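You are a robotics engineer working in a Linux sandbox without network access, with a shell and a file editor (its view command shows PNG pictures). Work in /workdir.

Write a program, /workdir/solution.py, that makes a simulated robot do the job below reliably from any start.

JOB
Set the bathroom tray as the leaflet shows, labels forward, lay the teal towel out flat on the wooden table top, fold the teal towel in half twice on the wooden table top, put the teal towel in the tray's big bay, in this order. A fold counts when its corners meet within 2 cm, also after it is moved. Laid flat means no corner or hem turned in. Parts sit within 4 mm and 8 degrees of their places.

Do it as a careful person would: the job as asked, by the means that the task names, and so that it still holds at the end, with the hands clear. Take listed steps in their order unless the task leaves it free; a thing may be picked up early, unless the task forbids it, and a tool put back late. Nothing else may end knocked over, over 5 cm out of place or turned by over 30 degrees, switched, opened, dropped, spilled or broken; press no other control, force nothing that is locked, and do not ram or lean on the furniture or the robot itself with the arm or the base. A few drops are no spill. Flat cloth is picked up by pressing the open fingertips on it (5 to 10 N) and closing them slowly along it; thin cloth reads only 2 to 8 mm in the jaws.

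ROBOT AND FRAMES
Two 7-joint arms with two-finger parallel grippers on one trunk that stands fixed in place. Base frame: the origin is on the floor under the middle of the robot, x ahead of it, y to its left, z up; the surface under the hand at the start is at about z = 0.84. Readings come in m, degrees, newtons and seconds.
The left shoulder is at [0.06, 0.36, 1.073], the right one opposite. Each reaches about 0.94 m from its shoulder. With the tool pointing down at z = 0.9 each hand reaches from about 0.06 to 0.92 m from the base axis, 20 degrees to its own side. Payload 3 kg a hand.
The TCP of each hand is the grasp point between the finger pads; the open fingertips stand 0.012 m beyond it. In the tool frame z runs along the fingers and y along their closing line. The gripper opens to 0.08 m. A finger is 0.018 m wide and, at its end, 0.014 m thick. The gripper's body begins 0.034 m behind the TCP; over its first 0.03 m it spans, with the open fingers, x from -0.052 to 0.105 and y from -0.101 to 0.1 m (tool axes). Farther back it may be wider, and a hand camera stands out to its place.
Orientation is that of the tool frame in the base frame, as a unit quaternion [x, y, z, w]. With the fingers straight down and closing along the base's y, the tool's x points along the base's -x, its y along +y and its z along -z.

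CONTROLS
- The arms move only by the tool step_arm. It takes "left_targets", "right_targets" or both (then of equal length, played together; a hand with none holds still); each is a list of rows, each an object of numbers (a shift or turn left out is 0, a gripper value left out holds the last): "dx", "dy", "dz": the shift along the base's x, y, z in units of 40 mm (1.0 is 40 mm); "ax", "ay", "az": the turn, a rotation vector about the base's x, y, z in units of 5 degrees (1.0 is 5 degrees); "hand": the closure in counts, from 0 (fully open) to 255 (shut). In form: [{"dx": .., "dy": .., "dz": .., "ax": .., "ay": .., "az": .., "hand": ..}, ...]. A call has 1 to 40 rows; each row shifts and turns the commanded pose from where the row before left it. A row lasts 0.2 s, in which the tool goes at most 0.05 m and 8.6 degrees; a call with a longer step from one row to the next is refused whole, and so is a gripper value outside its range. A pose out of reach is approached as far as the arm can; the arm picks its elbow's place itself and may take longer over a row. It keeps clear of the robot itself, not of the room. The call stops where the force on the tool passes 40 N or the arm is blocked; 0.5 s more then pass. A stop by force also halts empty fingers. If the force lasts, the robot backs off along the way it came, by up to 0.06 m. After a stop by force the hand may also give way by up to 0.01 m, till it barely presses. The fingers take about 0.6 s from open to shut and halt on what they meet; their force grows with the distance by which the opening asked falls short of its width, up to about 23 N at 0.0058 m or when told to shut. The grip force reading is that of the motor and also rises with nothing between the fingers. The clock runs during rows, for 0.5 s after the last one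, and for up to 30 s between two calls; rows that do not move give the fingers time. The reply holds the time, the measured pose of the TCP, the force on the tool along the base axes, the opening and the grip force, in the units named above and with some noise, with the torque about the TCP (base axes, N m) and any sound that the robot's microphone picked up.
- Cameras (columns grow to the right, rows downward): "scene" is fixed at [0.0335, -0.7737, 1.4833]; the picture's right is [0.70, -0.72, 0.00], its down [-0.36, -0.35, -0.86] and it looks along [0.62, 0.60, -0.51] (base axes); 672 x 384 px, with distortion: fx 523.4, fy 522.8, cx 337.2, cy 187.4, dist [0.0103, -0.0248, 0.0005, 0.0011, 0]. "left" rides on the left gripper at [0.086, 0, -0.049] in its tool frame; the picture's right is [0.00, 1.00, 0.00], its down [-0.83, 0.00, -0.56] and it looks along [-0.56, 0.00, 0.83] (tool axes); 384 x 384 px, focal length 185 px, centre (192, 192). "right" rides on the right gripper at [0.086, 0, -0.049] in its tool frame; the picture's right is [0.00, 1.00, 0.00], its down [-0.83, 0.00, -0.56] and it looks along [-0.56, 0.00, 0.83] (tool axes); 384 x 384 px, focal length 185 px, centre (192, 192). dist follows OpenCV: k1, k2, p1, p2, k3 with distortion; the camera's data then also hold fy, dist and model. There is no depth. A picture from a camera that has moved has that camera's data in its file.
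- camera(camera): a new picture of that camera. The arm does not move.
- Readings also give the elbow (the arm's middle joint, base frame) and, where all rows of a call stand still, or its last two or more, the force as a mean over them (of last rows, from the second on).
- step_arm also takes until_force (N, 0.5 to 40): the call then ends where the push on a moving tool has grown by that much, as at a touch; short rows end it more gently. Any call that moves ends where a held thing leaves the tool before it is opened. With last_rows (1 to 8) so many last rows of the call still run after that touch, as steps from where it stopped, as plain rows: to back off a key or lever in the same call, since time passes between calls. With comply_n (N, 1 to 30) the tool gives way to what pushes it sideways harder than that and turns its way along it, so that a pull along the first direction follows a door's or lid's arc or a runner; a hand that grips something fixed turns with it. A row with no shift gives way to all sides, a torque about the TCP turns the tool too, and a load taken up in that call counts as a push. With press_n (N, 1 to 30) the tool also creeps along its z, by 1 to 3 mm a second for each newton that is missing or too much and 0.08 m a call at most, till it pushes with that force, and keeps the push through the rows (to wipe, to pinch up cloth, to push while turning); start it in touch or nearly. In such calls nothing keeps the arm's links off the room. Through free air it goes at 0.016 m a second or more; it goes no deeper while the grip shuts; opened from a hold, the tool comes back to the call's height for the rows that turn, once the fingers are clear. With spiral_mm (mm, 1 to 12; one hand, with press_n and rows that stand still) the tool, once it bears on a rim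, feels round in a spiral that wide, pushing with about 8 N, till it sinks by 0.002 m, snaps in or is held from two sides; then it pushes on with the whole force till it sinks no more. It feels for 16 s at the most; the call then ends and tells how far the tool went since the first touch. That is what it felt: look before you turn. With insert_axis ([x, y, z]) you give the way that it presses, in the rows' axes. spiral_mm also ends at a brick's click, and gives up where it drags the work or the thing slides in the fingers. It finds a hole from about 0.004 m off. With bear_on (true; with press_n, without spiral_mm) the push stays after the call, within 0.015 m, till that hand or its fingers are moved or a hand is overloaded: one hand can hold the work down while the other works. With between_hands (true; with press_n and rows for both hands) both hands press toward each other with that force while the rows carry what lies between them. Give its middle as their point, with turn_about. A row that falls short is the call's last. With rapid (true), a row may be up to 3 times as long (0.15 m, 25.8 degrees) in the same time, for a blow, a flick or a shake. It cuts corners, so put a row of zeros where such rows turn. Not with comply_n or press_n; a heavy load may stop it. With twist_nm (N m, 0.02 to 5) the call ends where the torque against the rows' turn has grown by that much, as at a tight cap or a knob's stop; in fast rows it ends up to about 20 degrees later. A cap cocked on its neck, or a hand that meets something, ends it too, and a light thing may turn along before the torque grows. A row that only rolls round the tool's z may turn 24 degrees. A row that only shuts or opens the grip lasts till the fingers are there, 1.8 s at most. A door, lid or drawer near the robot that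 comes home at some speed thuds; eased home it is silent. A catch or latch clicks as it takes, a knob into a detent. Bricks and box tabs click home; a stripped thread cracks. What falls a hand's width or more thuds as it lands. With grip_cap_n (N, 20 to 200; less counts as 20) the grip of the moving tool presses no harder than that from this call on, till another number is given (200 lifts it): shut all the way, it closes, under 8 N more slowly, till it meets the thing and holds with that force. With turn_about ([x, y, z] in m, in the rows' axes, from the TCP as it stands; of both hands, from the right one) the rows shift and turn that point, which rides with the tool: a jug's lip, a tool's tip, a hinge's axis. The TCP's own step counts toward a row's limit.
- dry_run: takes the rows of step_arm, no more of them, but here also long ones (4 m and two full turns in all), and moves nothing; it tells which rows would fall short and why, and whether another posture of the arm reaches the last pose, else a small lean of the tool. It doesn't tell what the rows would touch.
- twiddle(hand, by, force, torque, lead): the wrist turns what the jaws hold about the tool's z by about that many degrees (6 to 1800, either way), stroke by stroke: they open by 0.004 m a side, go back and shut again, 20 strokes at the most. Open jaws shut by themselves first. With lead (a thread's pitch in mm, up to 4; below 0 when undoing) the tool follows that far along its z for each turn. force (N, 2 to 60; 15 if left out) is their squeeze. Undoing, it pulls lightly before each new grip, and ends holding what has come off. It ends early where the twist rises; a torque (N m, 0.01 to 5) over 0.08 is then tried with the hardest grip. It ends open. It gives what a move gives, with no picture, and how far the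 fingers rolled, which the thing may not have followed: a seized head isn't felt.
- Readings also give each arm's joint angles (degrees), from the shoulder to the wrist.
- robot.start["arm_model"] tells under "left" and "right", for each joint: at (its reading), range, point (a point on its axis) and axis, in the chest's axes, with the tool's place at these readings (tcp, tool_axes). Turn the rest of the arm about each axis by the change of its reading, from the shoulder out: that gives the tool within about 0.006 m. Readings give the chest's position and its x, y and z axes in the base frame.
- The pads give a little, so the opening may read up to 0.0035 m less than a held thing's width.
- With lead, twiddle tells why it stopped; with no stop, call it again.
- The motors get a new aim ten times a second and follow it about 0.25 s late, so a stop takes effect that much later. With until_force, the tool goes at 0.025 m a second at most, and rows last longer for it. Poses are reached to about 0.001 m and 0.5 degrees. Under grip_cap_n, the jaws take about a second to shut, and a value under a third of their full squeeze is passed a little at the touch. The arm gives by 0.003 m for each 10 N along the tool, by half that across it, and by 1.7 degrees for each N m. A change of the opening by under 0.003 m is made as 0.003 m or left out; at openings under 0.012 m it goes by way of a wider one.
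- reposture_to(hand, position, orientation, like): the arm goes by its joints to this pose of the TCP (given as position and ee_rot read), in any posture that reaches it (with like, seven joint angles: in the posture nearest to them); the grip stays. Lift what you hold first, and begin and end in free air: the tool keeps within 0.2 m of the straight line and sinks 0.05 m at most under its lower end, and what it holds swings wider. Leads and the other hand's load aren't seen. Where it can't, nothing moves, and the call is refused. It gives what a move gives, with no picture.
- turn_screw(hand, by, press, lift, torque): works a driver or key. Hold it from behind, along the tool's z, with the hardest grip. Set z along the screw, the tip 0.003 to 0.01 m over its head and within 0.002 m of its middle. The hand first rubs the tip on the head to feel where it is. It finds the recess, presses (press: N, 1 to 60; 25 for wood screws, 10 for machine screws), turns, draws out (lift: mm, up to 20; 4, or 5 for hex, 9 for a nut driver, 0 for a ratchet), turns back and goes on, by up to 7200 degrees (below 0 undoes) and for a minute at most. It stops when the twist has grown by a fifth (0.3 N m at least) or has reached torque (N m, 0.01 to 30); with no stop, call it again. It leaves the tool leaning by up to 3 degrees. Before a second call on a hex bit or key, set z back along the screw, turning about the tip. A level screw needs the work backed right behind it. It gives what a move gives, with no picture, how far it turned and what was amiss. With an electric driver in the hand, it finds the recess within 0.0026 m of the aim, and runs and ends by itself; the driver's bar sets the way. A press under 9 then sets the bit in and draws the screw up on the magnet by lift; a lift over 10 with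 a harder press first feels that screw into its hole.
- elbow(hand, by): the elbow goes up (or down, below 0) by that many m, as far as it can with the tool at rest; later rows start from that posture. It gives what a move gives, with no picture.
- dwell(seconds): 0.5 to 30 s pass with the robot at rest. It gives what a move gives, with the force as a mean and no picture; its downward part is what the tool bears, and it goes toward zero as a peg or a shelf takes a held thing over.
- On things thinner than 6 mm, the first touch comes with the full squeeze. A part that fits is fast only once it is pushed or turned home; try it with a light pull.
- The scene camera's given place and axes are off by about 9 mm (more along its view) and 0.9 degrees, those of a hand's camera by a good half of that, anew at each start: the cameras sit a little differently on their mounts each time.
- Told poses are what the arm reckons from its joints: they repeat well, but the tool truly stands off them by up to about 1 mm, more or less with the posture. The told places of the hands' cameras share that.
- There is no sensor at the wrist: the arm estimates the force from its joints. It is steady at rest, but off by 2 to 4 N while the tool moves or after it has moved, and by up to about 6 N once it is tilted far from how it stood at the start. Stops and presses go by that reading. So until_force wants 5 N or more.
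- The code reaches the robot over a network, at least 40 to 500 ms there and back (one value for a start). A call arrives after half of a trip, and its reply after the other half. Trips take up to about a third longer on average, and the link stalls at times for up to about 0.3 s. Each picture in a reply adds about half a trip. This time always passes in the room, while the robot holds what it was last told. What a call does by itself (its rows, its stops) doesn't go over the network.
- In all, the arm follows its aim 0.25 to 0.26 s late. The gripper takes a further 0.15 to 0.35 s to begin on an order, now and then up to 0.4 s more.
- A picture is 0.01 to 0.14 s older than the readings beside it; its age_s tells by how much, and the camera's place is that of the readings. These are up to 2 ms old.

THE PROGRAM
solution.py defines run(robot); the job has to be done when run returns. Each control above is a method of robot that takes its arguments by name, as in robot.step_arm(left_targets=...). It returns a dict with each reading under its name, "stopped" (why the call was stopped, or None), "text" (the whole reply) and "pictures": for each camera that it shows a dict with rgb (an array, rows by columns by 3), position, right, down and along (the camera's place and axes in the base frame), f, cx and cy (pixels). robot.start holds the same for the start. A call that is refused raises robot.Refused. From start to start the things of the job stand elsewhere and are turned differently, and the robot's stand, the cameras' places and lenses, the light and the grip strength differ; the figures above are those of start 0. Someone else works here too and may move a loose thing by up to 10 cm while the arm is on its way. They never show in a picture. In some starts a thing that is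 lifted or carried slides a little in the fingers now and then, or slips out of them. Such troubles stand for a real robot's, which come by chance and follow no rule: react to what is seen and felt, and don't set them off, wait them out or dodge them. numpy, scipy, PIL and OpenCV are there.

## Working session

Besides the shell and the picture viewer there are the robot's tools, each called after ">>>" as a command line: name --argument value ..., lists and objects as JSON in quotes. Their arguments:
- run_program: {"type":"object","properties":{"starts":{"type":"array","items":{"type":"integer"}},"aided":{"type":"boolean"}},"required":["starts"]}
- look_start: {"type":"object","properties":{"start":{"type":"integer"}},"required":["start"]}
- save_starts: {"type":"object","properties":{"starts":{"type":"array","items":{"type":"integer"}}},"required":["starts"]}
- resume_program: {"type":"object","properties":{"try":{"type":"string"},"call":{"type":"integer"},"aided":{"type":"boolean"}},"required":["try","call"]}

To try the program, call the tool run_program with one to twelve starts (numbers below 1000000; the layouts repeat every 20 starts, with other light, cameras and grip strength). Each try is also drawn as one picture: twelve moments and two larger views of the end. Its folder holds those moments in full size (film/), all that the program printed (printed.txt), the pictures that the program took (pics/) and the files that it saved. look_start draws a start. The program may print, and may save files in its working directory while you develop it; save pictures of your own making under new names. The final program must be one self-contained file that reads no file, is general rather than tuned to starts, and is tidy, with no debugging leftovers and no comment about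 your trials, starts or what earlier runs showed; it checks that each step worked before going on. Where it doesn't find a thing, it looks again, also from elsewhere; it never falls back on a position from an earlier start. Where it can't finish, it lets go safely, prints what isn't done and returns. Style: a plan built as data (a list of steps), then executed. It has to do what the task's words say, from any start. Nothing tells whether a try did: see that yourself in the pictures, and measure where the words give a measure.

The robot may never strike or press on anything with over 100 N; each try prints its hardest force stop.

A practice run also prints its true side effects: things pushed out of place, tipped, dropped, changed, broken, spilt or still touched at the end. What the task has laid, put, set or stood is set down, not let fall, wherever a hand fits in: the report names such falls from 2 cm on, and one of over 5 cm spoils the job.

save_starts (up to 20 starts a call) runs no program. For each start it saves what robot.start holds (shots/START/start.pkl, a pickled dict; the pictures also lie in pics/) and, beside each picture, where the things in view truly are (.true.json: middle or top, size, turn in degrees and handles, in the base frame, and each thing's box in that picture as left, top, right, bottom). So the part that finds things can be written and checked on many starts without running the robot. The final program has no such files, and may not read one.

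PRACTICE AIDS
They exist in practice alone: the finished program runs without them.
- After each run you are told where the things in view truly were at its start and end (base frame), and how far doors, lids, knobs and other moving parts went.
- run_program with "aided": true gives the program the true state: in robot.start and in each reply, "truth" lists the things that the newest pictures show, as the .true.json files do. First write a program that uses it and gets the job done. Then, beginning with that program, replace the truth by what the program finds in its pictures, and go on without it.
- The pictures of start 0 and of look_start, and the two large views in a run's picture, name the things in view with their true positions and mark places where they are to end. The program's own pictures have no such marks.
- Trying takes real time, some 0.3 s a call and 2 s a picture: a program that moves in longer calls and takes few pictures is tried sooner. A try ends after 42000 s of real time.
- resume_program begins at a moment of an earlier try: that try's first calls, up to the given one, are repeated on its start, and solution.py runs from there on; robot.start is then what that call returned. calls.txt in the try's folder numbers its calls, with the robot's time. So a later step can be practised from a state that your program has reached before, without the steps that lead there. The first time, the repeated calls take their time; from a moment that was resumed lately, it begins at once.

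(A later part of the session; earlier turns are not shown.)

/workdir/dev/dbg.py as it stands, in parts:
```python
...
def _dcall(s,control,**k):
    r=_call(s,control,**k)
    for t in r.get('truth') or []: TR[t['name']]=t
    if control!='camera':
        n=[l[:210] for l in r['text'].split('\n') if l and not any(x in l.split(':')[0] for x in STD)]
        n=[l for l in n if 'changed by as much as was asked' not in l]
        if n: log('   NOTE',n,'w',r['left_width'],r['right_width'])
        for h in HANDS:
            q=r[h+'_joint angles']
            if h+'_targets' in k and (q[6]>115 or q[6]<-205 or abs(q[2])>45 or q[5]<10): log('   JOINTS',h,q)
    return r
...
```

```bash
cd /workdir; for r in runs/023_*; do echo "## $r"; cat $r/log.txt | grep -E 'SETBACK|NOTE|JOINTS|END|NOT FOUND|truth|Error|TILT[2-9]' | cut -c1-260; done
```

```text
## runs/023_start300
   JOINTS right [-79.8, -48.2, 125.0, 105.8, 17.3, 10.6, 37.3]
   JOINTS right [-83.3, -48.3, 128.2, 104.7, 17.2, 7.9, 34.8]
   JOINTS right [-88.3, -51.3, 131.6, 100.1, 17.8, 8.1, 34.1]
   JOINTS right [-88.0, -51.3, 131.4, 100.2, 17.8, 8.1, 34.1]
   JOINTS right [-100.4, -55.4, 134.4, 83.9, 18.5, 15.7, 30.1]
   JOINTS right [-100.8, -55.4, 135.0, 84.0, 18.9, 15.2, 30.0]
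   JOINTS right [-101.4, -58.0, 135.7, 83.3, 19.5, 14.0, 30.4]
   JOINTS right [-101.3, -58.0, 135.6, 83.4, 19.5, 14.0, 30.5]
   JOINTS right [-96.2, -51.9, 133.3, 91.3, 16.7, 13.2, 31.9]
   JOINTS right [-91.0, -44.9, 131.8, 91.3, 25.4, 37.6, 24.6]
   JOINTS right [-92.1, -47.0, 132.4, 89.5, 26.2, 37.6, 25.4]
   JOINTS right [-94.6, -50.2, 134.2, 87.3, 27.9, 36.4, 24.5]
   JOINTS right [-94.4, -50.1, 134.1, 87.8, 28.1, 35.5, 24.6]
   JOINTS right [-100.7, -52.0, 134.8, 78.1, 28.6, 41.6, 20.0]
   JOINTS right [-100.8, -52.3, 134.9, 78.2, 28.8, 41.3, 19.9]
   JOINTS right [-102.2, -53.6, 137.3, 78.6, 28.6, 38.8, 20.8]
   JOINTS right [-102.2, -53.6, 137.3, 78.6, 28.6, 38.8, 20.8]
   JOINTS right [-98.2, -48.8, 134.4, 82.7, 27.4, 40.3, 21.0]
   JOINTS right [-128.5, 76.5, 138.7, 137.9, -42.4, 108.1, 13.8]
   JOINTS right [-15.6, 38.1, 60.6, 107.4, -39.3, 58.3, 71.6]
   JOINTS right [-12.7, 41.1, 55.9, 108.6, -42.2, 54.1, 73.8]
   JOINTS right [-11.4, 43.9, 53.8, 108.6, -45.6, 51.7, 75.6]
   JOINTS right [-11.4, 43.9, 53.8, 108.7, -45.6, 51.7, 75.6]
   JOINTS right [8.6, 59.3, 64.2, 89.4, -56.3, 68.2, -5.3]
   JOINTS right [9.0, 59.5, 63.8, 89.2, -56.6, 68.4, -5.7]
   JOINTS right [9.2, 59.6, 63.5, 89.2, -56.7, 68.0, -5.7]
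   JOINTS right [9.0, 59.5, 63.8, 89.1, -56.3, 67.9, -6.0]
   JOINTS right [9.1, 59.7, 63.4, 89.2, -56.4, 67.4, -5.9]
   JOINTS right [8.9, 59.1, 63.5, 89.5, -56.2, 67.9, -5.9]
   JOINTS right [9.1, 59.3, 63.2, 89.5, -56.3, 67.5, -5.9]
   JOINTS right [9.1, 58.9, 63.3, 89.6, -55.9, 67.7, -5.3]
   JOINTS right [9.2, 59.1, 63.0, 89.6, -56.0, 67.4, -5.3]
   JOINTS right [9.4, 59.1, 63.1, 88.7, -55.7, 67.9, -6.3]
   JOINTS right [9.3, 59.2, 62.8, 89.3, -55.8, 67.1, -6.2]
   JOINTS right [9.7, 59.1, 62.9, 88.6, -55.5, 67.6, -5.9]
   JOINTS right [10.2, 59.1, 62.3, 88.5, -55.6, 67.5, -5.8]
   JOINTS right [8.7, 58.3, 62.9, 90.3, -55.3, 66.9, -6.1]
   JOINTS right [9.2, 58.9, 62.1, 90.1, -55.7, 66.2, -6.1]
   JOINTS right [9.2, 58.9, 62.1, 90.1, -55.7, 66.3, -6.1]
   JOINTS right [7.8, 53.1, 65.9, 88.6, -50.1, 71.8, -8.4]
   JOINTS right [-12.6, 45.8, 71.1, 109.0, -49.4, 63.6, 1.0]
   JOINTS right [-9.7, 48.3, 66.0, 109.8, -52.6, 59.4, 2.4]
   JOINTS right [-8.8, 51.0, 63.8, 110.1, -55.6, 57.2, 3.1]
   JOINTS right [-8.8, 50.9, 63.8, 110.2, -55.5, 57.2, 3.1]
   JOINTS right [9.1, 56.1, 62.9, 89.7, -53.1, 68.1, -6.6]
   JOINTS right [9.0, 56.4, 62.9, 89.9, -53.3, 67.4, -7.1]
   JOINTS right [9.0, 58.1, 62.8, 89.8, -54.7, 67.2, -6.3]
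   JOINTS right [9.0, 58.1, 62.8, 89.8, -54.6, 67.2, -6.3]
   JOINTS right [7.9, 52.6, 66.3, 87.9, -49.3, 72.7, -8.6]
   JOINTS right [7.5, 60.1, 61.9, 60.9, -50.6, 83.7, -31.4]
   JOINTS right [6.2, 62.1, 59.9, 65.0, -51.4, 78.2, -30.3]
   JOINTS right [6.2, 63.5, 58.5, 66.3, -52.0, 75.6, -29.8]
   JOINTS right [6.1, 63.5, 58.6, 66.4, -52.0, 75.5, -29.9]
   JOINTS right [11.1, 62.0, 66.1, 73.1, -55.6, 78.2, -60.3]
   JOINTS right [10.8, 63.1, 67.2, 73.2, -57.1, 78.5, -59.8]
   JOINTS right [11.0, 64.3, 65.5, 74.2, -57.9, 76.1, -59.3]
   JOINTS right [10.9, 64.3, 65.6, 74.2, -57.8, 76.0, -59.3]
   JOINTS right [11.6, 59.3, 67.6, 70.8, -53.5, 81.8, -61.4]
   JOINTS right [-31.3, 41.5, 79.9, 122.4, -48.8, 60.1, -15.0]
   JOINTS right [-25.1, 44.6, 70.0, 123.6, -54.7, 53.4, -12.1]
   JOINTS right [-24.6, 45.6, 69.3, 123.4, -56.2, 53.5, -11.3]
   JOINTS right [-22.1, 46.7, 68.0, 120.3, -56.0, 54.5, -11.9]
   JOINTS right [-28.3, 42.1, 77.8, 119.7, -48.8, 60.5, -15.4]
   JOINTS right [-28.2, 42.1, 77.7, 119.7, -48.8, 60.6, -15.4]
   JOINTS right [-24.3, 34.7, 71.0, 121.0, -41.3, 54.5, 25.4]
   JOINTS right [-19.4, 37.7, 64.1, 122.0, -45.9, 49.9, 27.9]
   JOINTS right [-16.9, 40.6, 60.7, 121.6, -49.6, 48.0, 30.0]
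   JOINTS right [-17.0, 40.4, 60.7, 121.9, -49.9, 47.7, 29.8]
   JOINTS right [15.7, 55.0, 54.8, 73.8, -44.2, 73.1, 25.9]
   JOINTS right [15.2, 54.6, 54.7, 75.2, -44.6, 71.8, 26.5]
   JOINTS right [15.8, 56.0, 53.6, 74.9, -44.9, 70.8, 26.4]
   JOINTS right [15.8, 56.0, 53.6, 74.9, -44.8, 70.8, 26.4]
   JOINTS right [15.7, 52.2, 56.9, 70.6, -42.4, 78.3, 24.7]
   JOINTS right [-125.5, 78.3, 138.5, 137.3, -43.8, 110.7, 15.4]
SETBACK the tray's holes were not made out ['survey:925', 'g:1215', 'view_tray:917'] [0.5861, 0.0539, 1.1008, -185.1583, -0.2289, 0.0103] [0.3405, -0.4997, 1.1799, 10.3266, -0.2076, -0.2489]
## runs/023_start313
   JOINTS left [63.5, 0.8, -47.1, 116.7, 0.7, 62.8, -43.8]
   JOINTS left [69.5, 15.9, -47.3, 114.8, 14.1, 55.1, 80.1]
   JOINTS left [70.4, 2.8, -47.5, 132.6, 3.4, 45.6, 80.6]
   JOINTS left [70.5, 3.5, -47.3, 132.9, 3.1, 44.7, 81.0]
   JOINTS left [69.1, 7.2, -46.0, 134.0, 8.0, 41.1, 77.2]
   JOINTS left [69.0, 7.4, -45.9, 134.0, 8.3, 41.0, 77.0]
   JOINTS left [69.1, -3.1, -45.9, 130.5, -2.7, 51.5, 84.9]
   JOINTS left [81.8, -25.2, -56.9, 130.9, -23.3, 65.5, -22.2]
SETBACK the tray's holes were not made out ['survey:925', 'g:1215', 'view_tray:917'] [0.5345, 0.0025, 1.1004, -185.1583, -0.3486, -0.099] [0.3401, -0.4997, 1.1802, 10.0983, -0.0101, 0.1142]
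## runs/023_start401
   JOINTS left [79.3, -1.8, -48.7, 136.9, -2.1, 44.3, 62.3]
   JOINTS left [79.3, -1.1, -48.6, 136.9, -1.3, 43.8, 62.0]
   JOINTS left [79.2, -0.1, -48.4, 137.1, -0.2, 43.0, 61.2]
   JOINTS left [78.9, -0.8, -48.5, 136.8, -1.0, 43.7, 61.5]
   JOINTS left [78.8, -0.2, -48.3, 136.9, -0.3, 43.2, 61.0]
   JOINTS left [78.9, -1.3, -48.0, 137.2, -1.5, 43.6, 61.7]
   JOINTS left [78.3, 2.8, -47.3, 138.2, 3.1, 39.8, 58.9]
   JOINTS left [78.2, 2.8, -47.3, 138.2, 3.6, 39.9, 58.5]
   JOINTS left [76.4, -8.0, -45.1, 134.3, -6.9, 51.5, 66.1]
   JOINTS left [86.0, -29.8, -52.6, 134.9, -25.5, 66.8, -11.9]
   JOINTS left [108.5, 2.0, -68.2, 129.4, 2.1, 50.0, -36.0]
   JOINTS left [103.2, 10.6, -63.2, 131.9, 13.7, 43.7, -44.3]
   JOINTS left [99.8, 15.9, -59.4, 132.1, 21.2, 41.6, -50.0]
   JOINTS left [99.7, 16.1, -59.3, 131.9, 21.2, 42.0, -49.9]
   JOINTS left [84.6, 28.3, -52.8, 115.8, 29.1, 50.1, -59.1]
   JOINTS left [83.8, 28.5, -52.1, 115.7, 29.9, 50.0, -59.8]
   JOINTS left [83.7, 28.9, -51.8, 115.9, 30.0, 49.4, -59.8]
   JOINTS left [83.6, 29.0, -51.7, 116.0, 30.1, 49.3, -59.9]
   JOINTS left [89.2, 21.9, -58.6, 113.5, 22.4, 56.7, -55.1]
SETBACK the tray's holes were not made out ['survey:925', 'g:1215', 'view_tray:917'] [0.484, -0.0484, 1.0999, -184.9293, 0.1145, -0.0049] [0.3393, -0.4996, 1.1803, 9.7558, 0.0, 0.0]
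## runs/023_start406
   JOINTS right [-16.3, 42.1, 65.2, 121.5, 24.2, 4.5, -79.3]
   JOINTS right [-9.8, 39.9, 57.4, 113.6, 19.7, 20.3, -80.7]
   JOINTS right [-5.4, 42.8, 54.8, 111.5, 18.5, 18.0, -79.9]
   JOINTS right [-5.4, 42.8, 54.8, 111.5, 18.5, 18.1, -79.9]
   JOINTS right [0.0, 44.4, 47.5, 97.7, 15.6, 23.7, -72.5]
   JOINTS right [-0.2, 45.2, 47.7, 97.6, 15.7, 23.5, -72.8]
   JOINTS right [0.3, 47.8, 47.3, 97.6, 15.3, 21.3, -74.3]
   JOINTS right [0.6, 47.8, 47.0, 97.8, 15.0, 20.9, -74.3]
   JOINTS right [-5.2, 43.2, 50.2, 102.1, 16.6, 22.8, -75.3]
   JOINTS right [-56.9, -1.1, 85.2, 128.7, 1.2, 51.4, -49.5]
   JOINTS right [-44.1, 14.3, 73.3, 130.7, -19.0, 46.9, -58.2]
   JOINTS right [-38.2, 18.2, 67.0, 131.2, -24.4, 44.3, -54.3]
   JOINTS right [-38.3, 18.2, 67.0, 131.2, -24.4, 44.3, -54.3]
   JOINTS right [10.6, 36.8, 50.4, 109.6, -36.0, 51.0, -10.4]
   JOINTS right [11.3, 37.3, 49.8, 109.3, -36.8, 51.0, -10.6]
   JOINTS right [10.1, 38.3, 50.8, 109.6, -38.1, 50.2, -9.7]
   JOINTS right [10.8, 38.0, 50.8, 108.9, -37.7, 52.1, -9.6]
   JOINTS right [10.9, 38.4, 50.5, 108.8, -38.0, 51.6, -9.6]
   JOINTS right [10.2, 37.6, 50.8, 109.8, -37.8, 50.8, -9.4]
   JOINTS right [10.8, 38.5, 50.0, 109.7, -38.5, 50.1, -9.4]
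   JOINTS right [10.9, 38.6, 50.0, 109.7, -38.5, 50.1, -9.4]
   JOINTS right [6.8, 31.6, 55.8, 108.6, -31.2, 56.6, -13.6]
   JOINTS right [-76.7, 32.0, 104.4, 148.8, -42.9, 49.0, -63.2]
   JOINTS right [-67.4, 26.3, 92.0, 150.5, -44.3, 39.2, -62.4]
   JOINTS right [-57.0, 25.0, 80.1, 150.3, -47.2, 34.3, -61.0]
   JOINTS right [-56.6, 25.1, 80.0, 150.0, -46.9, 35.1, -61.2]
   JOINTS right [10.1, 35.6, 51.5, 109.2, -35.2, 52.4, -11.1]
   JOINTS right [10.1, 35.7, 51.3, 109.6, -35.5, 51.9, -10.8]
   JOINTS right [10.7, 37.2, 50.3, 109.5, -36.3, 51.0, -11.2]
   JOINTS right [10.7, 37.2, 50.3, 109.4, -36.3, 51.0, -11.3]
   JOINTS right [6.7, 30.3, 55.6, 108.3, -29.4, 56.8, -14.8]
   JOINTS right [-15.0, 18.1, 63.7, 118.7, -20.1, 54.9, -30.7]
   JOINTS right [-10.6, 22.6, 58.7, 120.8, -25.7, 50.1, -27.0]
   JOINTS right [-8.4, 25.6, 55.6, 121.8, -28.8, 46.6, -25.2]
   JOINTS right [-8.4, 25.6, 55.6, 121.8, -28.8, 46.6, -25.2]
   JOINTS right [5.8, 42.3, 56.1, 96.4, -39.4, 62.9, -60.6]
   JOINTS right [5.4, 42.6, 56.2, 96.9, -39.3, 62.4, -61.2]
   JOINTS right [6.5, 44.4, 54.3, 97.4, -40.7, 60.0, -60.4]
   JOINTS right [6.5, 44.4, 54.4, 97.4, -40.7, 60.1, -60.9]
   JOINTS right [4.4, 38.9, 58.4, 94.6, -35.3, 66.9, -63.9]
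   JOINTS right [-36.8, -6.2, 79.0, 139.8, 9.4, 41.9, -54.5]
   JOINTS right [-22.1, 16.8, 61.6, 140.4, -26.6, 34.6, -29.0]
   JOINTS right [-20.9, 17.8, 59.9, 140.7, -28.4, 33.4, -28.2]
   JOINTS right [-17.8, 20.2, 57.4, 137.5, -30.3, 35.1, -26.8]
   JOINTS right [-35.5, 5.1, 77.4, 137.2, -7.3, 42.1, -42.6]
   JOINTS right [-35.2, 5.3, 77.1, 137.2, -7.8, 42.2, -42.2]
   JOINTS right [-26.3, 5.0, 68.3, 138.2, -7.3, 40.0, 2.7]
   JOINTS right [-17.4, 15.7, 57.8, 138.3, -23.4, 35.5, 13.4]
   JOINTS right [-12.4, 20.0, 51.8, 138.0, -29.7, 32.9, 18.4]
   JOINTS right [-12.4, 20.0, 51.8, 138.0, -29.6, 32.9, 18.4]
   JOINTS right [10.1, 38.1, 49.5, 97.2, -32.7, 60.1, 25.2]
   JOINTS right [10.5, 38.5, 49.1, 97.0, -32.8, 60.2, 25.6]
   JOINTS right [11.1, 39.6, 48.0, 97.7, -33.8, 58.4, 26.1]
   JOINTS right [11.3, 39.8, 47.9, 97.5, -33.8, 58.5, 26.1]
   JOINTS right [8.7, 35.0, 52.5, 94.2, -29.8, 66.1, 23.8]
SETBACK the tray's holes were not made out ['survey:925', 'g:1215', 'view_tray:917'] [0.5353, 0.0029, 1.0997, -185.1583, -0.2289, 0.0103] [0.3405, -0.5003, 1.1804, 10.2125, 0.1039, 0.1243]
## runs/023_start408
   JOINTS right [-5.7, -8.8, 49.0, 122.1, 7.5, 64.2, 29.6]
   JOINTS right [9.0, 10.9, 47.0, 113.5, -9.2, 59.6, -20.0]
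   JOINTS right [-55.3, -46.7, 112.8, 126.2, 38.3, 6.2, 24.0]
   JOINTS right [-59.5, -45.2, 116.5, 125.1, 37.8, 3.9, 21.4]
   JOINTS right [-66.0, -46.5, 121.9, 122.1, 38.2, 1.2, 20.7]
   JOINTS right [-66.0, -46.5, 121.9, 122.1, 38.2, 1.2, 20.6]
   JOINTS right [-77.6, -47.9, 122.9, 111.0, 36.0, 7.2, 18.1]
   JOINTS right [-78.0, -48.4, 123.5, 110.8, 36.2, 6.8, 18.2]
   JOINTS right [-80.3, -49.9, 126.7, 110.6, 37.3, 4.2, 18.0]
   JOINTS right [-80.4, -49.9, 126.9, 110.6, 37.3, 4.0, 18.0]
   JOINTS right [-72.5, -46.6, 121.0, 116.2, 36.7, 5.4, 18.7]
   JOINTS right [-59.2, -52.6, 105.4, 111.1, 44.5, 42.7, 28.9]
   JOINTS right [-60.8, -53.2, 106.8, 110.4, 45.2, 41.9, 28.5]
   JOINTS right [-64.2, -55.4, 110.1, 109.2, 46.8, 39.9, 28.2]
   JOINTS right [-64.2, -55.4, 110.1, 109.1, 46.8, 39.9, 28.2]
   JOINTS right [-72.2, -48.8, 114.0, 105.8, 46.8, 37.1, 8.9]
   JOINTS right [-72.5, -49.0, 114.7, 106.0, 47.6, 36.4, 8.9]
   JOINTS right [-74.0, -50.6, 117.2, 106.1, 49.6, 34.1, 8.1]
   JOINTS right [-74.0, -50.7, 117.3, 106.1, 49.6, 34.0, 8.1]
   JOINTS right [-68.5, -47.5, 112.1, 109.1, 46.7, 36.3, 9.6]
   JOINTS right [-60.6, -29.1, 98.8, 131.5, 38.3, 50.5, 22.1]
   JOINTS right [-69.2, -31.8, 109.1, 131.7, 44.3, 46.3, 19.3]
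   JOINTS right [-73.3, -34.6, 114.5, 131.5, 48.1, 43.8, 17.1]
   JOINTS right [-73.2, -34.6, 114.5, 131.4, 48.1, 43.8, 17.1]
   JOINTS right [-74.6, -30.1, 133.2, 116.4, 31.0, 46.0, -49.8]
   JOINTS right [-74.9, -30.9, 133.4, 115.7, 30.9, 46.6, -50.1]
   JOINTS right [-75.3, -31.9, 134.1, 116.0, 32.1, 45.6, -50.4]
   JOINTS right [-75.3, -31.9, 134.1, 116.0, 32.1, 45.5, -50.4]
   JOINTS right [-69.4, -24.8, 126.5, 114.8, 25.0, 52.8, -45.9]
   JOINTS right [-60.4, -9.1, 113.3, 134.6, 12.7, 42.4, -34.4]
   JOINTS right [-67.8, -18.4, 121.8, 134.5, 25.3, 38.4, -42.5]
   JOINTS right [-71.7, -22.5, 126.6, 134.5, 31.1, 35.9, -46.6]
   JOINTS right [-71.7, -22.4, 126.6, 134.5, 31.1, 35.9, -46.6]
   JOINTS right [-73.0, -28.8, 131.1, 115.9, 29.0, 48.2, -48.5]
   JOINTS right [-73.3, -29.3, 131.4, 115.9, 29.6, 47.9, -48.8]
   JOINTS right [-73.9, -30.6, 132.4, 116.3, 31.2, 46.1, -49.8]
   JOINTS right [-73.8, -30.6, 132.4, 116.5, 31.2, 45.9, -49.9]
   JOINTS right [-67.8, -23.6, 124.9, 115.0, 24.0, 53.1, -45.3]
   JOINTS right [-93.8, -31.6, 127.2, 99.9, 28.2, 62.8, -66.2]
   JOINTS right [-94.8, -35.5, 129.2, 101.9, 31.7, 58.4, -67.7]
   JOINTS right [-95.7, -37.8, 130.7, 103.0, 34.3, 55.2, -69.3]
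   JOINTS right [-95.6, -37.8, 130.7, 103.0, 34.3, 55.1, -69.3]
   JOINTS right [-86.4, -29.5, 136.4, 105.6, 24.6, 54.8, -96.0]
   JOINTS right [-86.4, -29.9, 136.5, 105.7, 24.9, 54.5, -96.1]
   JOINTS right [-87.3, -32.3, 137.7, 106.2, 27.2, 52.1, -97.5]
   JOINTS right [-87.3, -32.4, 137.7, 106.2, 27.3, 52.0, -97.6]
   JOINTS right [-85.1, -25.9, 134.5, 103.6, 21.2, 59.5, -93.9]
   JOINTS right [-78.8, 12.7, 124.1, 146.8, -15.8, 41.1, -32.1]
   JOINTS right [-70.5, -5.2, 118.1, 148.7, 9.5, 29.3, -50.2]
   JOINTS right [-71.8, -7.7, 120.1, 148.4, 14.1, 28.5, -54.0]
   JOINTS right [-77.0, -12.4, 123.1, 144.1, 20.7, 30.8, -61.5]
   JOINTS right [-69.9, 9.4, 113.0, 143.1, -14.0, 41.2, -36.1]
   JOINTS right [-69.9, 9.4, 113.0, 143.1, -13.8, 41.2, -36.2]
   JOINTS right [-66.9, 6.2, 110.1, 143.2, -9.1, 39.7, -39.7]
   JOINTS right [-70.1, -9.8, 115.7, 144.4, 16.9, 32.4, -58.2]
   JOINTS right [-76.4, -15.7, 123.7, 143.9, 27.1, 30.0, -65.5]
   JOINTS right [-76.4, -15.7, 123.7, 143.9, 27.1, 30.0, -65.5]
   JOINTS right [-82.0, -31.7, 131.1, 105.4, 28.4, 55.8, -98.1]
   JOINTS right [-82.5, -32.3, 131.4, 105.1, 28.8, 56.1, -98.3]
   JOINTS right [-83.0, -33.6, 132.4, 106.1, 30.3, 53.7, -99.8]
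   JOINTS right [-83.0, -33.6, 132.4, 106.0, 30.4, 53.8, -99.8]
   JOINTS right [-79.2, -28.0, 127.1, 103.1, 25.2, 61.5, -96.7]
   JOINTS right [-141.2, 66.6, 141.4, 139.5, -35.7, 99.5, 4.4]
SETBACK the tray's holes were not made out ['survey:925', 'g:1215', 'view_tray:917'] [0.4839, -0.0002, 1.1004, -185.0438, 0.2239, -0.1246] [0.3393, -0.4995, 1.1802, 9.9842, 0.0, 0.0]
## runs/023_start414
   JOINTS right [-8.1, 42.9, 61.2, 113.1, 9.6, 21.7, -74.4]
   JOINTS right [-6.4, 44.8, 60.0, 111.4, 8.6, 22.1, -75.3]
   JOINTS right [-2.0, 47.4, 57.5, 109.1, 7.9, 20.0, -74.4]
   JOINTS right [-2.2, 47.5, 57.7, 109.1, 8.0, 20.0, -74.5]
   JOINTS right [1.0, 51.0, 53.5, 92.1, 4.9, 33.5, -73.9]
   JOINTS right [0.9, 51.5, 53.7, 92.1, 5.1, 33.3, -74.1]
   JOINTS right [1.4, 53.7, 52.8, 92.4, 4.5, 31.4, -75.4]
   JOINTS right [1.4, 53.7, 52.8, 92.4, 4.6, 31.4, -75.4]
< truncated lines 240-313 >
... 102.1, 66.8, 72.2, -62.8]
   JOINTS right [-58.1, -64.2, 104.6, 102.1, 66.7, 72.1, -62.8]
   JOINTS right [-58.1, -64.4, 104.6, 102.0, 66.6, 71.7, -63.2]
   JOINTS right [-58.1, -64.3, 104.7, 102.0, 66.5, 71.6, -63.2]
   JOINTS right [-58.3, -64.3, 104.8, 101.7, 66.6, 71.6, -62.7]
   JOINTS right [-58.3, -64.3, 104.9, 101.7, 66.7, 71.6, -62.8]
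   JOINTS right [-57.7, -63.9, 104.7, 102.8, 66.6, 71.4, -63.3]
   JOINTS right [-57.6, -63.8, 104.7, 102.9, 66.5, 71.4, -63.3]
   JOINTS right [-57.7, -63.9, 104.7, 102.6, 66.5, 71.5, -62.9]
   JOINTS right [-57.6, -63.8, 104.8, 102.7, 66.4, 71.3, -62.9]
   JOINTS right [-58.6, -64.2, 105.0, 101.5, 66.0, 71.7, -63.0]
   JOINTS right [-58.6, -64.1, 105.1, 101.5, 66.0, 71.7, -62.9]
SETBACK the soap dish does not go into its place ['set:1154', 'set_down:1112'] [0.3518, 0.2102, 0.8947, 90.3242, 0.0009, -0.3242]
   truth ('soap d', '(351 212 868)', 1)
   JOINTS right [-62.3, -69.4, 97.4, 120.2, 75.0, 73.4, 10.1]
   JOINTS right [-62.5, -69.5, 98.2, 120.3, 75.4, 72.9, 10.0]
   JOINTS right [-62.5, -69.5, 98.2, 120.3, 75.5, 73.0, 10.5]
   JOINTS right [-60.2, -66.1, 89.9, 119.1, 68.5, 78.6, 12.4]
   JOINTS left [-33.3, 18.3, 72.5, 94.6, 4.9, 105.8, 42.8]
   JOINTS left [-27.6, -37.1, 54.3, 137.2, 31.9, 69.8, 7.9]
   JOINTS right [-60.5, -65.6, 90.8, 119.0, 68.6, 78.1, 12.3]
   JOINTS right [-61.6, -67.0, 96.1, 120.7, 72.7, 73.2, 10.2]
   JOINTS right [-63.0, -68.6, 99.3, 120.5, 75.6, 71.8, 9.9]
   JOINTS right [-63.0, -68.6, 99.3, 120.4, 75.6, 71.8, 9.9]
   JOINTS right [-59.0, -62.4, 106.3, 101.5, 64.4, 70.2, -61.5]
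   JOINTS right [-59.6, -62.4, 106.8, 101.0, 64.5, 70.6, -61.4]
   JOINTS right [-59.2, -62.8, 107.0, 101.4, 64.7, 69.8, -61.0]
   JOINTS right [-59.3, -62.3, 106.9, 101.5, 64.9, 69.7, -61.8]
   JOINTS right [-59.5, -62.7, 107.2, 101.2, 64.8, 69.7, -61.1]
   JOINTS right [-59.0, -62.2, 106.7, 102.0, 64.5, 69.7, -61.9]
   JOINTS right [-59.3, -62.4, 107.1, 101.7, 64.5, 69.7, -61.8]
   JOINTS right [-58.9, -62.2, 106.8, 101.9, 64.6, 69.5, -61.2]
   JOINTS right [-59.0, -62.4, 107.1, 101.8, 64.8, 69.3, -61.2]
   JOINTS right [-59.4, -62.1, 107.0, 101.4, 64.4, 69.6, -61.7]
   JOINTS right [-59.6, -62.3, 107.4, 101.5, 64.7, 69.2, -61.9]
   JOINTS right [-59.9, -62.3, 107.2, 100.4, 63.9, 70.5, -60.6]
   JOINTS right [-59.9, -62.4, 107.6, 100.7, 64.3, 69.8, -60.7]
   JOINTS right [-58.9, -61.7, 107.0, 102.4, 64.3, 69.1, -62.1]
   JOINTS right [-59.3, -62.0, 107.4, 102.0, 64.1, 69.3, -61.8]
   JOINTS right [-58.6, -61.7, 106.9, 102.1, 64.0, 69.3, -61.0]
   JOINTS right [-59.0, -61.9, 107.5, 101.9, 64.1, 69.2, -61.0]
   JOINTS right [-59.7, -61.8, 107.3, 101.5, 64.1, 69.1, -61.4]
   JOINTS right [-60.0, -61.9, 107.8, 101.4, 64.3, 68.9, -61.6]
SETBACK the soap dish does not go into its place ['set:1154', 'set_down:1112'] [0.3541, 0.2126, 0.8891, 89.5138, 0.0014, 0.3242]
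   truth ('soap d', '(353 215 868)', 1)
## runs/023_start416
   JOINTS left [-15.1, 4.4, 50.7, 131.7, -4.3, 45.7, 38.9]
   JOINTS left [-14.9, 4.5, 50.6, 132.2, -5.3, 44.8, 39.3]
   JOINTS left [-17.5, 9.3, 53.0, 133.0, -11.5, 41.8, 43.8]
   JOINTS left [-17.5, 9.4, 53.0, 133.0, -11.5, 41.8, 43.8]
   JOINTS left [-19.4, -2.5, 54.6, 129.3, 2.6, 52.2, 33.6]
   JOINTS left [-20.5, 3.4, 61.6, 127.7, -3.6, 50.9, 108.8]
   JOINTS left [-6.6, 38.1, 62.1, 95.6, -36.0, 68.6, 39.4]
   JOINTS left [-5.1, 40.1, 58.5, 98.7, -38.0, 63.5, 42.5]
   JOINTS left [-4.3, 41.9, 56.5, 99.8, -39.4, 60.5, 43.2]
   JOINTS left [-4.2, 41.9, 56.5, 99.7, -39.4, 60.5, 43.2]
   JOINTS left [3.4, 48.9, 57.3, 87.5, -43.5, 67.7, 24.2]
  p14 inhand (0 -9 11) -2 TILT9 w 0.021
   JOINTS left [3.6, 49.0, 57.0, 87.2, -43.5, 67.6, 24.0]
   JOINTS left [3.7, 48.9, 56.6, 87.4, -43.2, 67.5, 23.8]
   JOINTS left [3.5, 49.1, 56.8, 87.3, -42.7, 67.6, 23.4]
   JOINTS left [3.3, 44.1, 59.3, 83.1, -37.9, 74.6, 20.8]
   JOINTS left [-27.2, 27.2, 78.1, 120.0, -32.0, 58.4, 22.5]
   JOINTS left [-21.7, 30.1, 70.9, 122.1, -35.9, 53.3, 24.9]
   JOINTS left [-18.4, 31.8, 66.6, 122.9, -39.1, 50.1, 26.7]
   JOINTS left [-18.4, 31.8, 66.6, 122.9, -39.1, 50.1, 26.8]
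   JOINTS left [19.8, 57.5, 51.9, 71.4, -44.3, 71.5, 26.9]
   JOINTS left [19.7, 57.4, 51.6, 72.1, -44.7, 70.6, 27.3]
   JOINTS left [19.8, 57.6, 51.3, 72.2, -44.8, 70.2, 27.3]
   JOINTS left [19.9, 57.9, 51.3, 71.7, -44.5, 70.7, 27.0]
   JOINTS left [20.4, 53.0, 52.8, 68.2, -40.7, 77.1, 25.0]
   JOINTS left [-19.7, -1.4, 47.5, 118.3, 1.1, 62.8, -32.7]
   JOINTS left [-7.5, 17.0, 45.8, 113.2, -15.0, 55.9, 111.1]
   JOINTS left [-25.7, 38.3, 76.9, 108.7, -41.1, 67.4, -91.1]
   JOINTS left [-22.7, 40.5, 71.9, 110.9, -44.3, 62.6, -88.7]
   JOINTS left [-20.6, 42.4, 68.8, 111.2, -46.1, 60.7, -87.8]
   JOINTS left [-20.6, 42.4, 68.8, 111.2, -46.1, 60.6, -87.8]
   JOINTS left [-4.9, 2.1, 45.8, 128.0, -2.0, 50.2, 107.6]
   JOINTS left [-10.2, 2.7, 46.9, 135.8, -41.5, 33.1, 85.0]
   JOINTS left [-7.6, 9.6, 46.9, 121.0, -8.9, 52.9, 109.7]
   JOINTS left [-12.4, 2.8, 53.4, 127.7, -2.7, 50.7, 108.3]
   JOINTS right [-15.4, -5.5, 45.9, 144.4, 6.2, 39.6, 35.8]
   JOINTS right [-15.9, 3.5, 45.6, 145.5, -4.6, 32.1, 42.8]
   JOINTS right [-8.2, 21.5, 62.3, 133.9, -30.5, 39.7, -13.0]
   JOINTS right [-7.8, 22.0, 61.7, 133.9, -31.2, 39.4, -13.3]
   JOINTS right [-7.8, 22.0, 61.7, 133.9, -31.2, 39.1, -13.3]
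   JOINTS right [-7.2, 22.3, 61.4, 133.4, -31.2, 39.9, -13.1]
   JOINTS right [-7.1, 22.3, 61.3, 133.3, -31.2, 39.9, -13.1]
   JOINTS right [-7.9, 21.8, 61.7, 134.0, -30.8, 39.7, -13.5]
   JOINTS right [-6.5, 22.6, 60.3, 133.8, -32.0, 39.2, -12.6]
   JOINTS right [-7.4, 21.8, 61.4, 134.0, -30.8, 39.6, -12.9]
   JOINTS right [-6.4, 22.4, 60.2, 134.0, -31.9, 38.6, -12.1]
   JOINTS right [-7.2, 21.9, 61.2, 133.8, -31.0, 39.4, -13.3]
   JOINTS right [-5.9, 22.8, 59.8, 133.4, -32.0, 39.4, -12.5]
   JOINTS right [-6.3, 22.2, 60.7, 133.1, -31.0, 40.3, -13.0]
   JOINTS right [-5.5, 23.0, 59.6, 133.1, -32.3, 39.3, -12.7]
   JOINTS right [-7.8, 21.2, 61.5, 134.5, -30.3, 38.8, -13.7]
   JOINTS right [-6.7, 21.9, 60.2, 134.5, -31.5, 38.3, -12.9]
   JOINTS right [-6.6, 21.5, 60.9, 134.0, -30.8, 39.5, -13.0]
   JOINTS right [-5.8, 22.2, 59.8, 133.9, -31.6, 39.0, -12.5]
   JOINTS right [-7.2, 21.9, 61.0, 133.7, -30.1, 39.3, -13.9]
   JOINTS right [-5.7, 22.6, 59.4, 133.4, -31.7, 39.1, -13.0]
SETBACK the soap dish does not go into its place ['set:1154', 'set_down:1112'] [0.3536, 0.06, 0.8875, 90.3242, 0.0, -0.0]
   truth ('soap d', '(354 61 862)', 0)
   JOINTS right [-6.2, 20.7, 60.4, 133.4, -29.0, 39.7, -14.0]
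   JOINTS right [-5.3, 21.7, 59.3, 133.1, -30.1, 39.5, -13.9]
   JOINTS right [-4.8, 22.0, 58.7, 133.1, -30.6, 39.1, -13.5]
   JOINTS right [-5.5, 21.7, 59.5, 133.1, -29.4, 39.5, -13.8]
   JOINTS right [-4.4, 22.1, 58.4, 133.0, -30.6, 39.1, -12.9]
   JOINTS right [-5.5, 21.1, 59.4, 133.6, -29.6, 39.1, -13.7]
   JOINTS right [-4.1, 22.5, 57.7, 133.3, -31.1, 38.5, -13.2]
   JOINTS right [-4.1, 22.5, 57.7, 133.3, -31.1, 38.5, -13.2]
   JOINTS right [-18.0, 10.4, 73.5, 132.6, -13.9, 45.4, -24.9]
   JOINTS right [-19.1, -16.4, 65.5, 147.2, 22.8, 42.0, -49.8]
   JOINTS right [-34.1, -1.8, 79.5, 149.0, 3.3, 31.6, -34.9]
   JOINTS right [-22.3, 9.8, 64.3, 149.1, -19.0, 28.1, -18.9]
   JOINTS right [-22.2, 9.9, 64.1, 149.0, -19.2, 28.2, -18.7]
   JOINTS right [-8.8, 18.1, 63.3, 133.7, -25.3, 40.3, -17.1]
   JOINTS right [-7.6, 18.9, 62.0, 133.3, -26.2, 40.6, -15.9]
   JOINTS right [-5.3, 21.0, 59.5, 133.2, -28.6, 39.6, -14.7]
   JOINTS right [-5.4, 21.0, 59.5, 133.2, -28.6, 39.6, -14.7]
   JOINTS right [-20.0, 8.0, 75.5, 132.0, -10.4, 46.6, -27.4]
   JOINTS right [-19.0, 8.8, 74.7, 131.4, -11.4, 47.0, -26.5]
   JOINTS right [-8.6, 17.4, 63.9, 132.2, -23.2, 42.5, -18.3]
   JOINTS right [-3.8, 20.9, 58.3, 132.5, -28.8, 39.8, -13.8]
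   JOINTS right [-3.8, 20.9, 58.3, 132.5, -28.8, 39.8, -13.8]
   JOINTS right [-7.9, 17.9, 62.4, 133.3, -24.2, 40.9, -17.8]
   JOINTS right [-6.8, 18.2, 61.4, 133.4, -25.3, 40.4, -16.5]
   JOINTS right [-4.3, 20.3, 58.5, 133.2, -28.1, 39.3, -14.7]
   JOINTS right [-4.3, 20.3, 58.5, 133.2, -28.1, 39.3, -14.7]
   JOINTS right [-17.8, 6.9, 73.4, 132.0, -9.3, 46.4, -27.7]
   JOINTS right [-21.2, 3.0, 75.6, 133.6, -3.6, 45.8, -32.8]
   JOINTS right [-11.3, 14.2, 65.2, 134.8, -20.1, 40.9, -20.9]
   JOINTS right [-6.0, 18.6, 59.2, 135.0, -26.5, 38.3, -16.4]
   JOINTS right [-6.1, 18.6, 59.2, 135.0, -26.5, 38.3, -16.5]
   JOINTS right [-7.7, 18.0, 62.3, 133.3, -25.0, 40.9, -16.7]
   JOINTS right [-7.3, 18.8, 61.9, 133.0, -25.3, 40.9, -17.1]
   JOINTS right [-6.5, 19.5, 60.9, 133.2, -26.3, 40.3, -16.5]
   JOINTS right [-6.6, 18.6, 61.3, 133.1, -25.8, 40.6, -16.1]
   JOINTS right [-5.8, 19.3, 60.4, 133.1, -26.7, 40.1, -15.6]
   JOINTS right [-7.1, 18.2, 61.6, 133.6, -25.4, 40.3, -16.5]
   JOINTS right [-6.4, 18.9, 60.6, 133.6, -26.3, 39.6, -15.9]
   JOINTS right [-6.7, 18.4, 61.4, 133.4, -25.5, 40.7, -16.7]
   JOINTS right [-6.1, 19.2, 60.6, 133.3, -26.2, 40.0, -16.3]
   JOINTS right [-7.0, 18.4, 61.4, 133.3, -25.1, 40.5, -16.9]
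   JOINTS right [-6.1, 19.1, 60.3, 133.3, -26.1, 40.0, -16.2]
   JOINTS right [-5.7, 18.7, 60.6, 132.8, -26.1, 40.6, -16.2]
   JOINTS right [-5.0, 19.4, 59.8, 132.8, -26.9, 40.2, -15.7]
   JOINTS right [-7.3, 17.9, 61.6, 133.8, -24.5, 40.1, -17.3]
   JOINTS right [-4.9, 19.9, 58.8, 133.8, -27.3, 39.0, -15.4]
   JOINTS right [-4.9, 19.9, 58.8, 133.8, -27.3, 39.0, -15.4]
   JOINTS right [-18.9, 5.9, 74.1, 132.5, -7.6, 46.2, -29.2]
   JOINTS right [-16.2, 8.5, 72.2, 131.2, -11.6, 46.6, -26.3]
   JOINTS right [-8.0, 16.7, 63.2, 132.3, -22.3, 41.9, -19.0]
   JOINTS right [-2.9, 21.0, 57.5, 132.1, -28.0, 40.0, -15.1]
   JOINTS right [-2.9, 21.0, 57.5, 132.1, -28.0, 39.9, -15.1]
   JOINTS right [-6.7, 17.6, 61.3, 133.1, -23.7, 41.0, -18.3]
   JOINTS right [-5.8, 17.7, 60.3, 133.6, -24.9, 39.7, -16.8]
   JOINTS right [-3.6, 20.1, 57.8, 133.1, -27.1, 39.3, -15.4]
   JOINTS right [-3.5, 20.1, 57.8, 133.1, -27.1, 39.4, -15.3]
   JOINTS right [-16.1, 7.0, 71.6, 132.0, -8.9, 46.3, -28.1]
   JOINTS right [-15.1, 7.7, 70.9, 131.3, -10.4, 46.7, -26.8]
   JOINTS right [-7.5, 16.0, 62.5, 132.7, -21.3, 41.5, -19.0]
   JOINTS right [-2.7, 20.2, 57.1, 132.8, -27.1, 38.9, -15.0]
   JOINTS right [-2.5, 20.4, 56.9, 132.4, -27.1, 39.7, -14.9]
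   JOINTS right [-6.3, 16.9, 60.9, 133.5, -22.8, 40.2, -18.9]
   JOINTS right [-5.5, 17.3, 60.1, 133.6, -23.6, 39.8, -17.7]
   JOINTS right [-3.2, 19.5, 57.3, 133.4, -26.4, 38.6, -15.9]
   JOINTS right [-3.2, 19.5, 57.3, 133.4, -26.4, 38.7, -15.9]
   JOINTS right [-15.0, 5.9, 70.5, 131.9, -7.7, 46.4, -29.0]
   JOINTS right [-15.6, 5.3, 70.7, 132.3, -6.9, 46.3, -29.9]
   JOINTS right [-8.1, 14.4, 62.7, 133.9, -19.8, 40.8, -20.8]
   JOINTS right [-3.4, 18.9, 57.0, 134.1, -26.1, 38.0, -16.6]
   JOINTS right [-3.1, 19.1, 56.8, 133.7, -26.1, 38.8, -16.5]
   JOINTS right [-5.3, 16.6, 59.9, 133.4, -22.6, 40.4, -19.1]
   JOINTS right [-4.8, 17.2, 59.1, 133.6, -23.1, 39.5, -18.1]
   JOINTS right [-2.9, 19.0, 56.9, 133.8, -25.7, 38.3, -16.8]
   JOINTS right [-2.9, 19.0, 56.9, 133.8, -25.7, 38.3, -16.8]
   JOINTS right [-14.7, 5.0, 70.0, 132.5, -6.1, 45.8, -30.4]
   JOINTS right [-15.7, 2.7, 70.3, 133.5, -4.0, 45.9, -32.6]
   JOINTS right [-7.8, 14.6, 62.4, 133.6, -19.7, 41.1, -21.5]
   JOINTS right [-3.2, 18.9, 57.0, 133.8, -25.7, 38.4, -17.4]
   JOINTS right [-2.9, 19.1, 56.8, 133.4, -25.8, 39.1, -17.3]
   JOINTS right [-5.2, 16.0, 59.8, 133.9, -22.3, 39.7, -18.9]
   JOINTS right [-4.4, 17.2, 58.9, 133.2, -23.0, 40.4, -18.6]
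   JOINTS right [-2.4, 19.1, 56.4, 133.3, -25.6, 39.1, -16.8]
   JOINTS right [-2.7, 18.9, 56.6, 133.7, -25.5, 38.3, -16.9]
   JOINTS right [-14.1, 4.8, 69.4, 132.4, -6.0, 45.9, -30.6]
   JOINTS right [-12.5, 7.3, 68.2, 131.1, -9.2, 46.9, -27.5]
   JOINTS right [-5.9, 15.3, 60.9, 132.7, -20.2, 41.4, -19.7]
   JOINTS right [-1.0, 19.4, 55.6, 132.8, -26.5, 38.7, -15.1]
   JOINTS right [-1.1, 19.4, 55.5, 132.7, -26.5, 38.8, -15.2]
   JOINTS right [-4.3, 16.4, 59.1, 133.1, -21.8, 40.7, -18.7]
   JOINTS right [-4.3, 16.7, 58.7, 133.7, -22.6, 39.4, -19.1]
   JOINTS right [-1.6, 18.9, 55.9, 133.4, -25.6, 38.7, -16.4]
   JOINTS right [-1.4, 19.2, 55.6, 133.3, -26.0, 38.6, -16.3]
   JOINTS right [-14.2, 6.2, 69.7, 132.0, -8.1, 46.1, -28.7]
   JOINTS right [-30.4, -8.8, 46.3, 138.3, 8.6, 48.0, -50.4]
   JOINTS right [-31.0, -1.4, 47.5, 140.6, 1.6, 40.5, -44.9]
   JOINTS right [-30.7, 3.6, 46.7, 141.5, -4.4, 36.3, -40.6]
   JOINTS right [-30.7, 3.6, 46.7, 141.4, -4.4, 36.3, -40.7]
   JOINTS right [-6.7, 19.6, 57.3, 122.8, -22.0, 48.3, 19.2]
   JOINTS right [-6.0, 20.3, 56.6, 122.5, -22.7, 48.7, 19.6]
   JOINTS right [-3.5, 22.8, 53.5, 123.5, -26.4, 45.4, 22.1]
   JOINTS right [-3.5, 22.9, 53.5, 123.5, -26.4, 45.4, 22.1]
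   JOINTS right [-9.7, 13.5, 60.6, 121.1, -15.1, 52.9, 14.5]
   JOINTS right [-10.2, -8.2, 48.8, 156.9, 12.6, 29.1, -17.7]
   JOINTS right [-13.4, -1.1, 50.1, 157.5, 2.0, 23.2, -10.1]
   JOINTS right [-13.4, -1.1, 50.1, 157.5, 2.0, 23.2, -10.1]
   JOINTS right [-2.4, 17.5, 52.6, 123.0, -18.7, 47.6, 16.9]
   JOINTS right [-2.2, 17.8, 52.3, 123.3, -19.1, 47.2, 17.1]
   JOINTS right [-0.8, 19.7, 50.6, 123.8, -21.4, 45.3, 18.6]
   JOINTS right [-0.7, 19.8, 50.5, 123.8, -21.5, 45.2, 18.7]
   JOINTS right [-5.4, 10.4, 55.8, 121.0, -10.6, 53.5, 11.5]
   JOINTS left [4.5, 35.0, 54.1, 69.4, 0.5, 108.1, 58.2]
   JOINTS left [-11.7, -6.5, 57.6, 121.1, 6.6, 62.4, 42.4]
   JOINTS left [-5.2, -4.3, 46.6, 117.8, 3.5, 65.0, -60.2]
   JOINTS left [-2.1, 19.5, 55.7, 98.2, -17.1, 71.2, -127.4]
SETBACK the tray's holes were not made out ['survey:925', 'g:1215', 'view_tray:917'] [0.4878, -0.0928, 1.0999, -185.0438, 0.1195, 0.1094] [0.3405, -0.4997, 1.1794, 9.7558, 0.039, -0.4569]
## runs/023_start418
   JOINTS right [3.3, 26.2, 51.1, 88.8, -20.8, 75.2, -73.4]
   JOINTS left [53.9, -4.3, -46.9, 120.7, -3.3, 62.3, -51.4]
   JOINTS left [62.2, -4.3, -50.0, 138.6, -4.9, 44.3, 1.0]
   JOINTS left [62.2, -3.5, -50.1, 138.7, -4.1, 43.7, 0.4]
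   JOINTS left [62.0, 0.9, -49.9, 139.8, 1.2, 39.6, -3.6]
   JOINTS left [62.0, 0.9, -49.9, 139.8, 1.2, 39.6, -3.6]
   JOINTS left [59.6, -10.3, -46.8, 135.8, -9.5, 51.7, 4.4]
   JOINTS left [60.9, -27.1, -48.8, 135.3, -22.2, 64.9, -35.2]
   JOINTS left [60.2, -16.0, -50.4, 128.3, -13.8, 62.8, -42.1]
   JOINTS left [57.5, -25.6, -46.1, 135.4, -20.0, 64.2, -36.7]
   NOTE ['stopped in row 1 (right hand): the held thing left the tool; the commanded pose is now the measured one'] w 0.08 0.003
SETBACK the soap dish does not go into its place ['set:1154', 'set_down:1112'] [0.4009, 0.2587, 0.8923, 90.3242, -0.3242, -0.0009]
   truth ('soap d', '(422 260 862)', 0)
 p42 loc orange bottle NOT FOUND
 p42 loc green bottle NOT FOUND
 p42 loc pink bottle NOT FOUND
 p42 loc soap NOT FOUND
 p42 loc soap dish NOT FOUND
 p42 loc mug cover NOT FOUND
SETBACK the tray's holes were not made out ['survey:925', 'g:1215', 'view_tray:917'] [0.5563, 0.1024, 1.1003, -185.0438, -0.2239, 0.1246] [0.34, -0.5008, 1.18, 10.0983, 0.2485, -0.2081]
```

```bash
cd /workdir; sed -i "s/if h+'_targets' in k and (q\[6\]>115 or q\[6\]<-205 or abs(q\[2\])>45 or q\[5\]<10)/if h+'_targets' in k and (q[6]>116 or q[6]<-206)/" dev/dbg.py
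for s in 414 418; do echo "## $s"; grep -v -E 'JOINTS|unseen' runs/023_start$s/log.txt | sed -n '/TRANSFER right soap dish/,$p' | sed -E 's/ q[0-9./]+//; s/landed/L/; s/\.0\b//g; s/, /,/g' | cut -c1-120 | head -32; done; grep '^tray' runs/023_start41[48]/log.txt | cut -c1-70
```

```text
## 414
t218 TRANSFER right soap dish cost 0.5 yaw 80->80 lean 0 to (1 -80 6)
 p44 loc soap dish (1 -2 0) -1
 p45 loc soap dish (1 -1 0) -0
t229 TRANSFER right soap dish cost 0.5 yaw 170->90 lean 0 to (-104 99 22)
  took w 0.0456 [-0,-0.6,-0.2,-0.1,-0,-0.1]
  p46 inhand (1 -1 0) 0 w 0.0456
  L [0,0] [0,0.3,5.3,-0,0.2,0] [0.2,-1.2,-0.8] True
  L [-0,1.4] [0.4,1.2,5.3,-0,-0,0.2] [1.6,-1.3,-2] True
  L [0,-1.4] [-0.6,-1.4,5,-0,-0.2,0.1] [-1,0,-1.8] True
  L [-1.4,-0] [-1.1,1,5.4,-0,0.1,0.1] [-0.5,-0.6,-0.5] True
  L [1.4,0] [2.1,0.1,5.3,-0,0.2,0] [0.5,-0.1,0.1] True
  L [-0,3] [-0.5,2.7,5.4,-0,0.1,-0.1] [0.8,-0.5,1.3] True
  L [0,-3] [0.1,-2.7,5.1,0.3,-0.3,-0] [1.5,1.1,-1.4] True
  L [-3,-0] [-2.6,0.2,5.4,-0.1,0.2,0] [-0.9,1.9,-0.3] True
  L [3,0] [3.5,-0.1,5.3,-0,0.2,0] [0.2,-0.9,0.3] True
SETBACK the soap dish does not go into its place ['set:1154','set_down:1112'] [0.3533,0.2089,0.8896,90.1621,0.1621,0.000
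   truth ('soap d','(352 210 868)',0)
tray left [0.4536,0.1115,0.84,0.107] [-0.0004,-0.0039,-0.0097,0.0037,0.0003,-0.0037]
 p52 loc orange bottle (-2 2 0) 3
 p52 loc green bottle (-3 2 0) 9
 p52 loc pink bottle (-3 1 0) 3
 p52 loc mug (0 1 0)
 p52 loc soap (-1 1 0) 1
 p52 loc soap dish (-1 1 0) 1
 p52 loc mug cover (-1 1 0)
 p53 loc soap dish (-1 -1 0) 1
t283 TRANSFER right soap dish cost 0.6 yaw -9->90 lean 0 to (-104 98 22)
  took w 0.0456 [-0.3,-0.2,-0.4,0.1,0.1,-0.1]
  p54 inhand (1 -3 5) 0 TILT2 w 0.0452
  L [0,0] [1.1,-0.3,11.2,-0.4,0,0.5] [-1,-1.5,0.5] True
  L [-0,1.4] [0.9,1.4,10.8,0.2,0.2,-0.1] [-0.7,1.3,-1] True
  L [0,-1.4] [-1.5,-0.9,11.2,0.2,0,-0.5] [-2.3,1.8,-0.8] True
## 418
t202 TRANSFER right soap dish cost 1.9 yaw -10->90 lean 0 to (-104 99 22)
  took w 0.0454 [-0.3,0.3,0,0.2,0,0]
  p36 inhand (0 0 5) 0 w 0.045
  L [0,0] [0.2,0,4.3,-0,0.2,0.2] [-0.1,-0.4,1.4] True
  L [-0,1.4] [0,1.1,4.1,-0.2,0.1,0.1] [1,-0.5,0.7] True
  L [0,-1.4] [0.2,-1.1,4.2,-0.2,0,0.2] [-0.4,-0.4,2.3] True
  L [-1.4,-0] [-1.4,0.3,4.1,0.1,-0.2,-0] [1.3,-0.3,1.2] True
   NOTE ['stopped in row 1 (right hand): the held thing left the tool; the commanded pose is now the measured one'] w 0.
  L [1.4,0] [-0.4,0.1,9.4,0.1,0.3,-0.2] [0.2,-1.5,0.1] True
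  L [-0,3] [-0.5,2.2,7.8,-0,-0.2,0.1] [-0.3,-1.5,0.7] True
  L [0,-3] [-0.2,-1.4,7.9,-0,0.2,-0.2] [-0.8,-0.3,0.7] True
  L [-3,-0] [-1.2,-0.2,7.8,0.1,-0,0.2] [3,2.7,0.6] True
  L [3,0] [0.1,0,7.8,0.1,-0.3,-0] [-2.6,0.5,1.6] True
SETBACK the soap dish does not go into its place ['set:1154','set_down:1112'] [0.4009,0.2587,0.8923,90.3242,-0.3242,-0.0
   truth ('soap d','(422 260 862)',0)
tray left [0.5248,0.16,0.84,-1.1331] [-0.0012,0.0004,0.0003,0.0039,0.0015,-0.0037]
 p42 loc orange bottle NOT FOUND
 p42 loc orange bottle (1 1 0) 1
 p42 loc green bottle NOT FOUND
 p42 loc green bottle (1 0 0) 3
 p42 loc pink bottle NOT FOUND
 p42 loc pink bottle (1 0 0) 3
 p42 loc mug (-11 1 0)
 p42 loc soap NOT FOUND
 p42 loc soap (1 1 0) 0
 p42 loc soap dish NOT FOUND
 p42 loc soap dish (1 0 0) 0
 p42 loc mug cover NOT FOUND
 p42 loc mug cover (2 1 0)
 p43 loc soap (-1 0 0) -0
t261 TRANSFER right soap cost 2.9 yaw 77->89 lean 0 to (-104 99 33)
  took w 0.029 [0.5,-0.7,0.1,0,-0.4,0.3]
runs/023_start414/log.txt:tray left [0.454, 0.1106, 0.84, 0.0489] [-0.
runs/023_start414/log.txt:tray right [0.4558, 0.1103, 0.84, 0.033] [-0
runs/023_start414/log.txt:tray left [0.4539, 0.111, 0.84, 0.2104] [-0.
runs/023_start414/log.txt:tray left [0.4536, 0.1115, 0.84, 0.107] [-0.
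runs/023_start414/log.txt:tray left [0.4536, 0.113, 0.84, -0.5355] [-0
runs/023_start418/log.txt:tray left [0.5062, 0.1607, 0.84, 0.2771] [-0
runs/023_start418/log.txt:tray right [0.5049, 0.1609, 0.84, 0.2012] [-
runs/023_start418/log.txt:tray left [0.5248, 0.16, 0.84, -1.1331] [-0.
```

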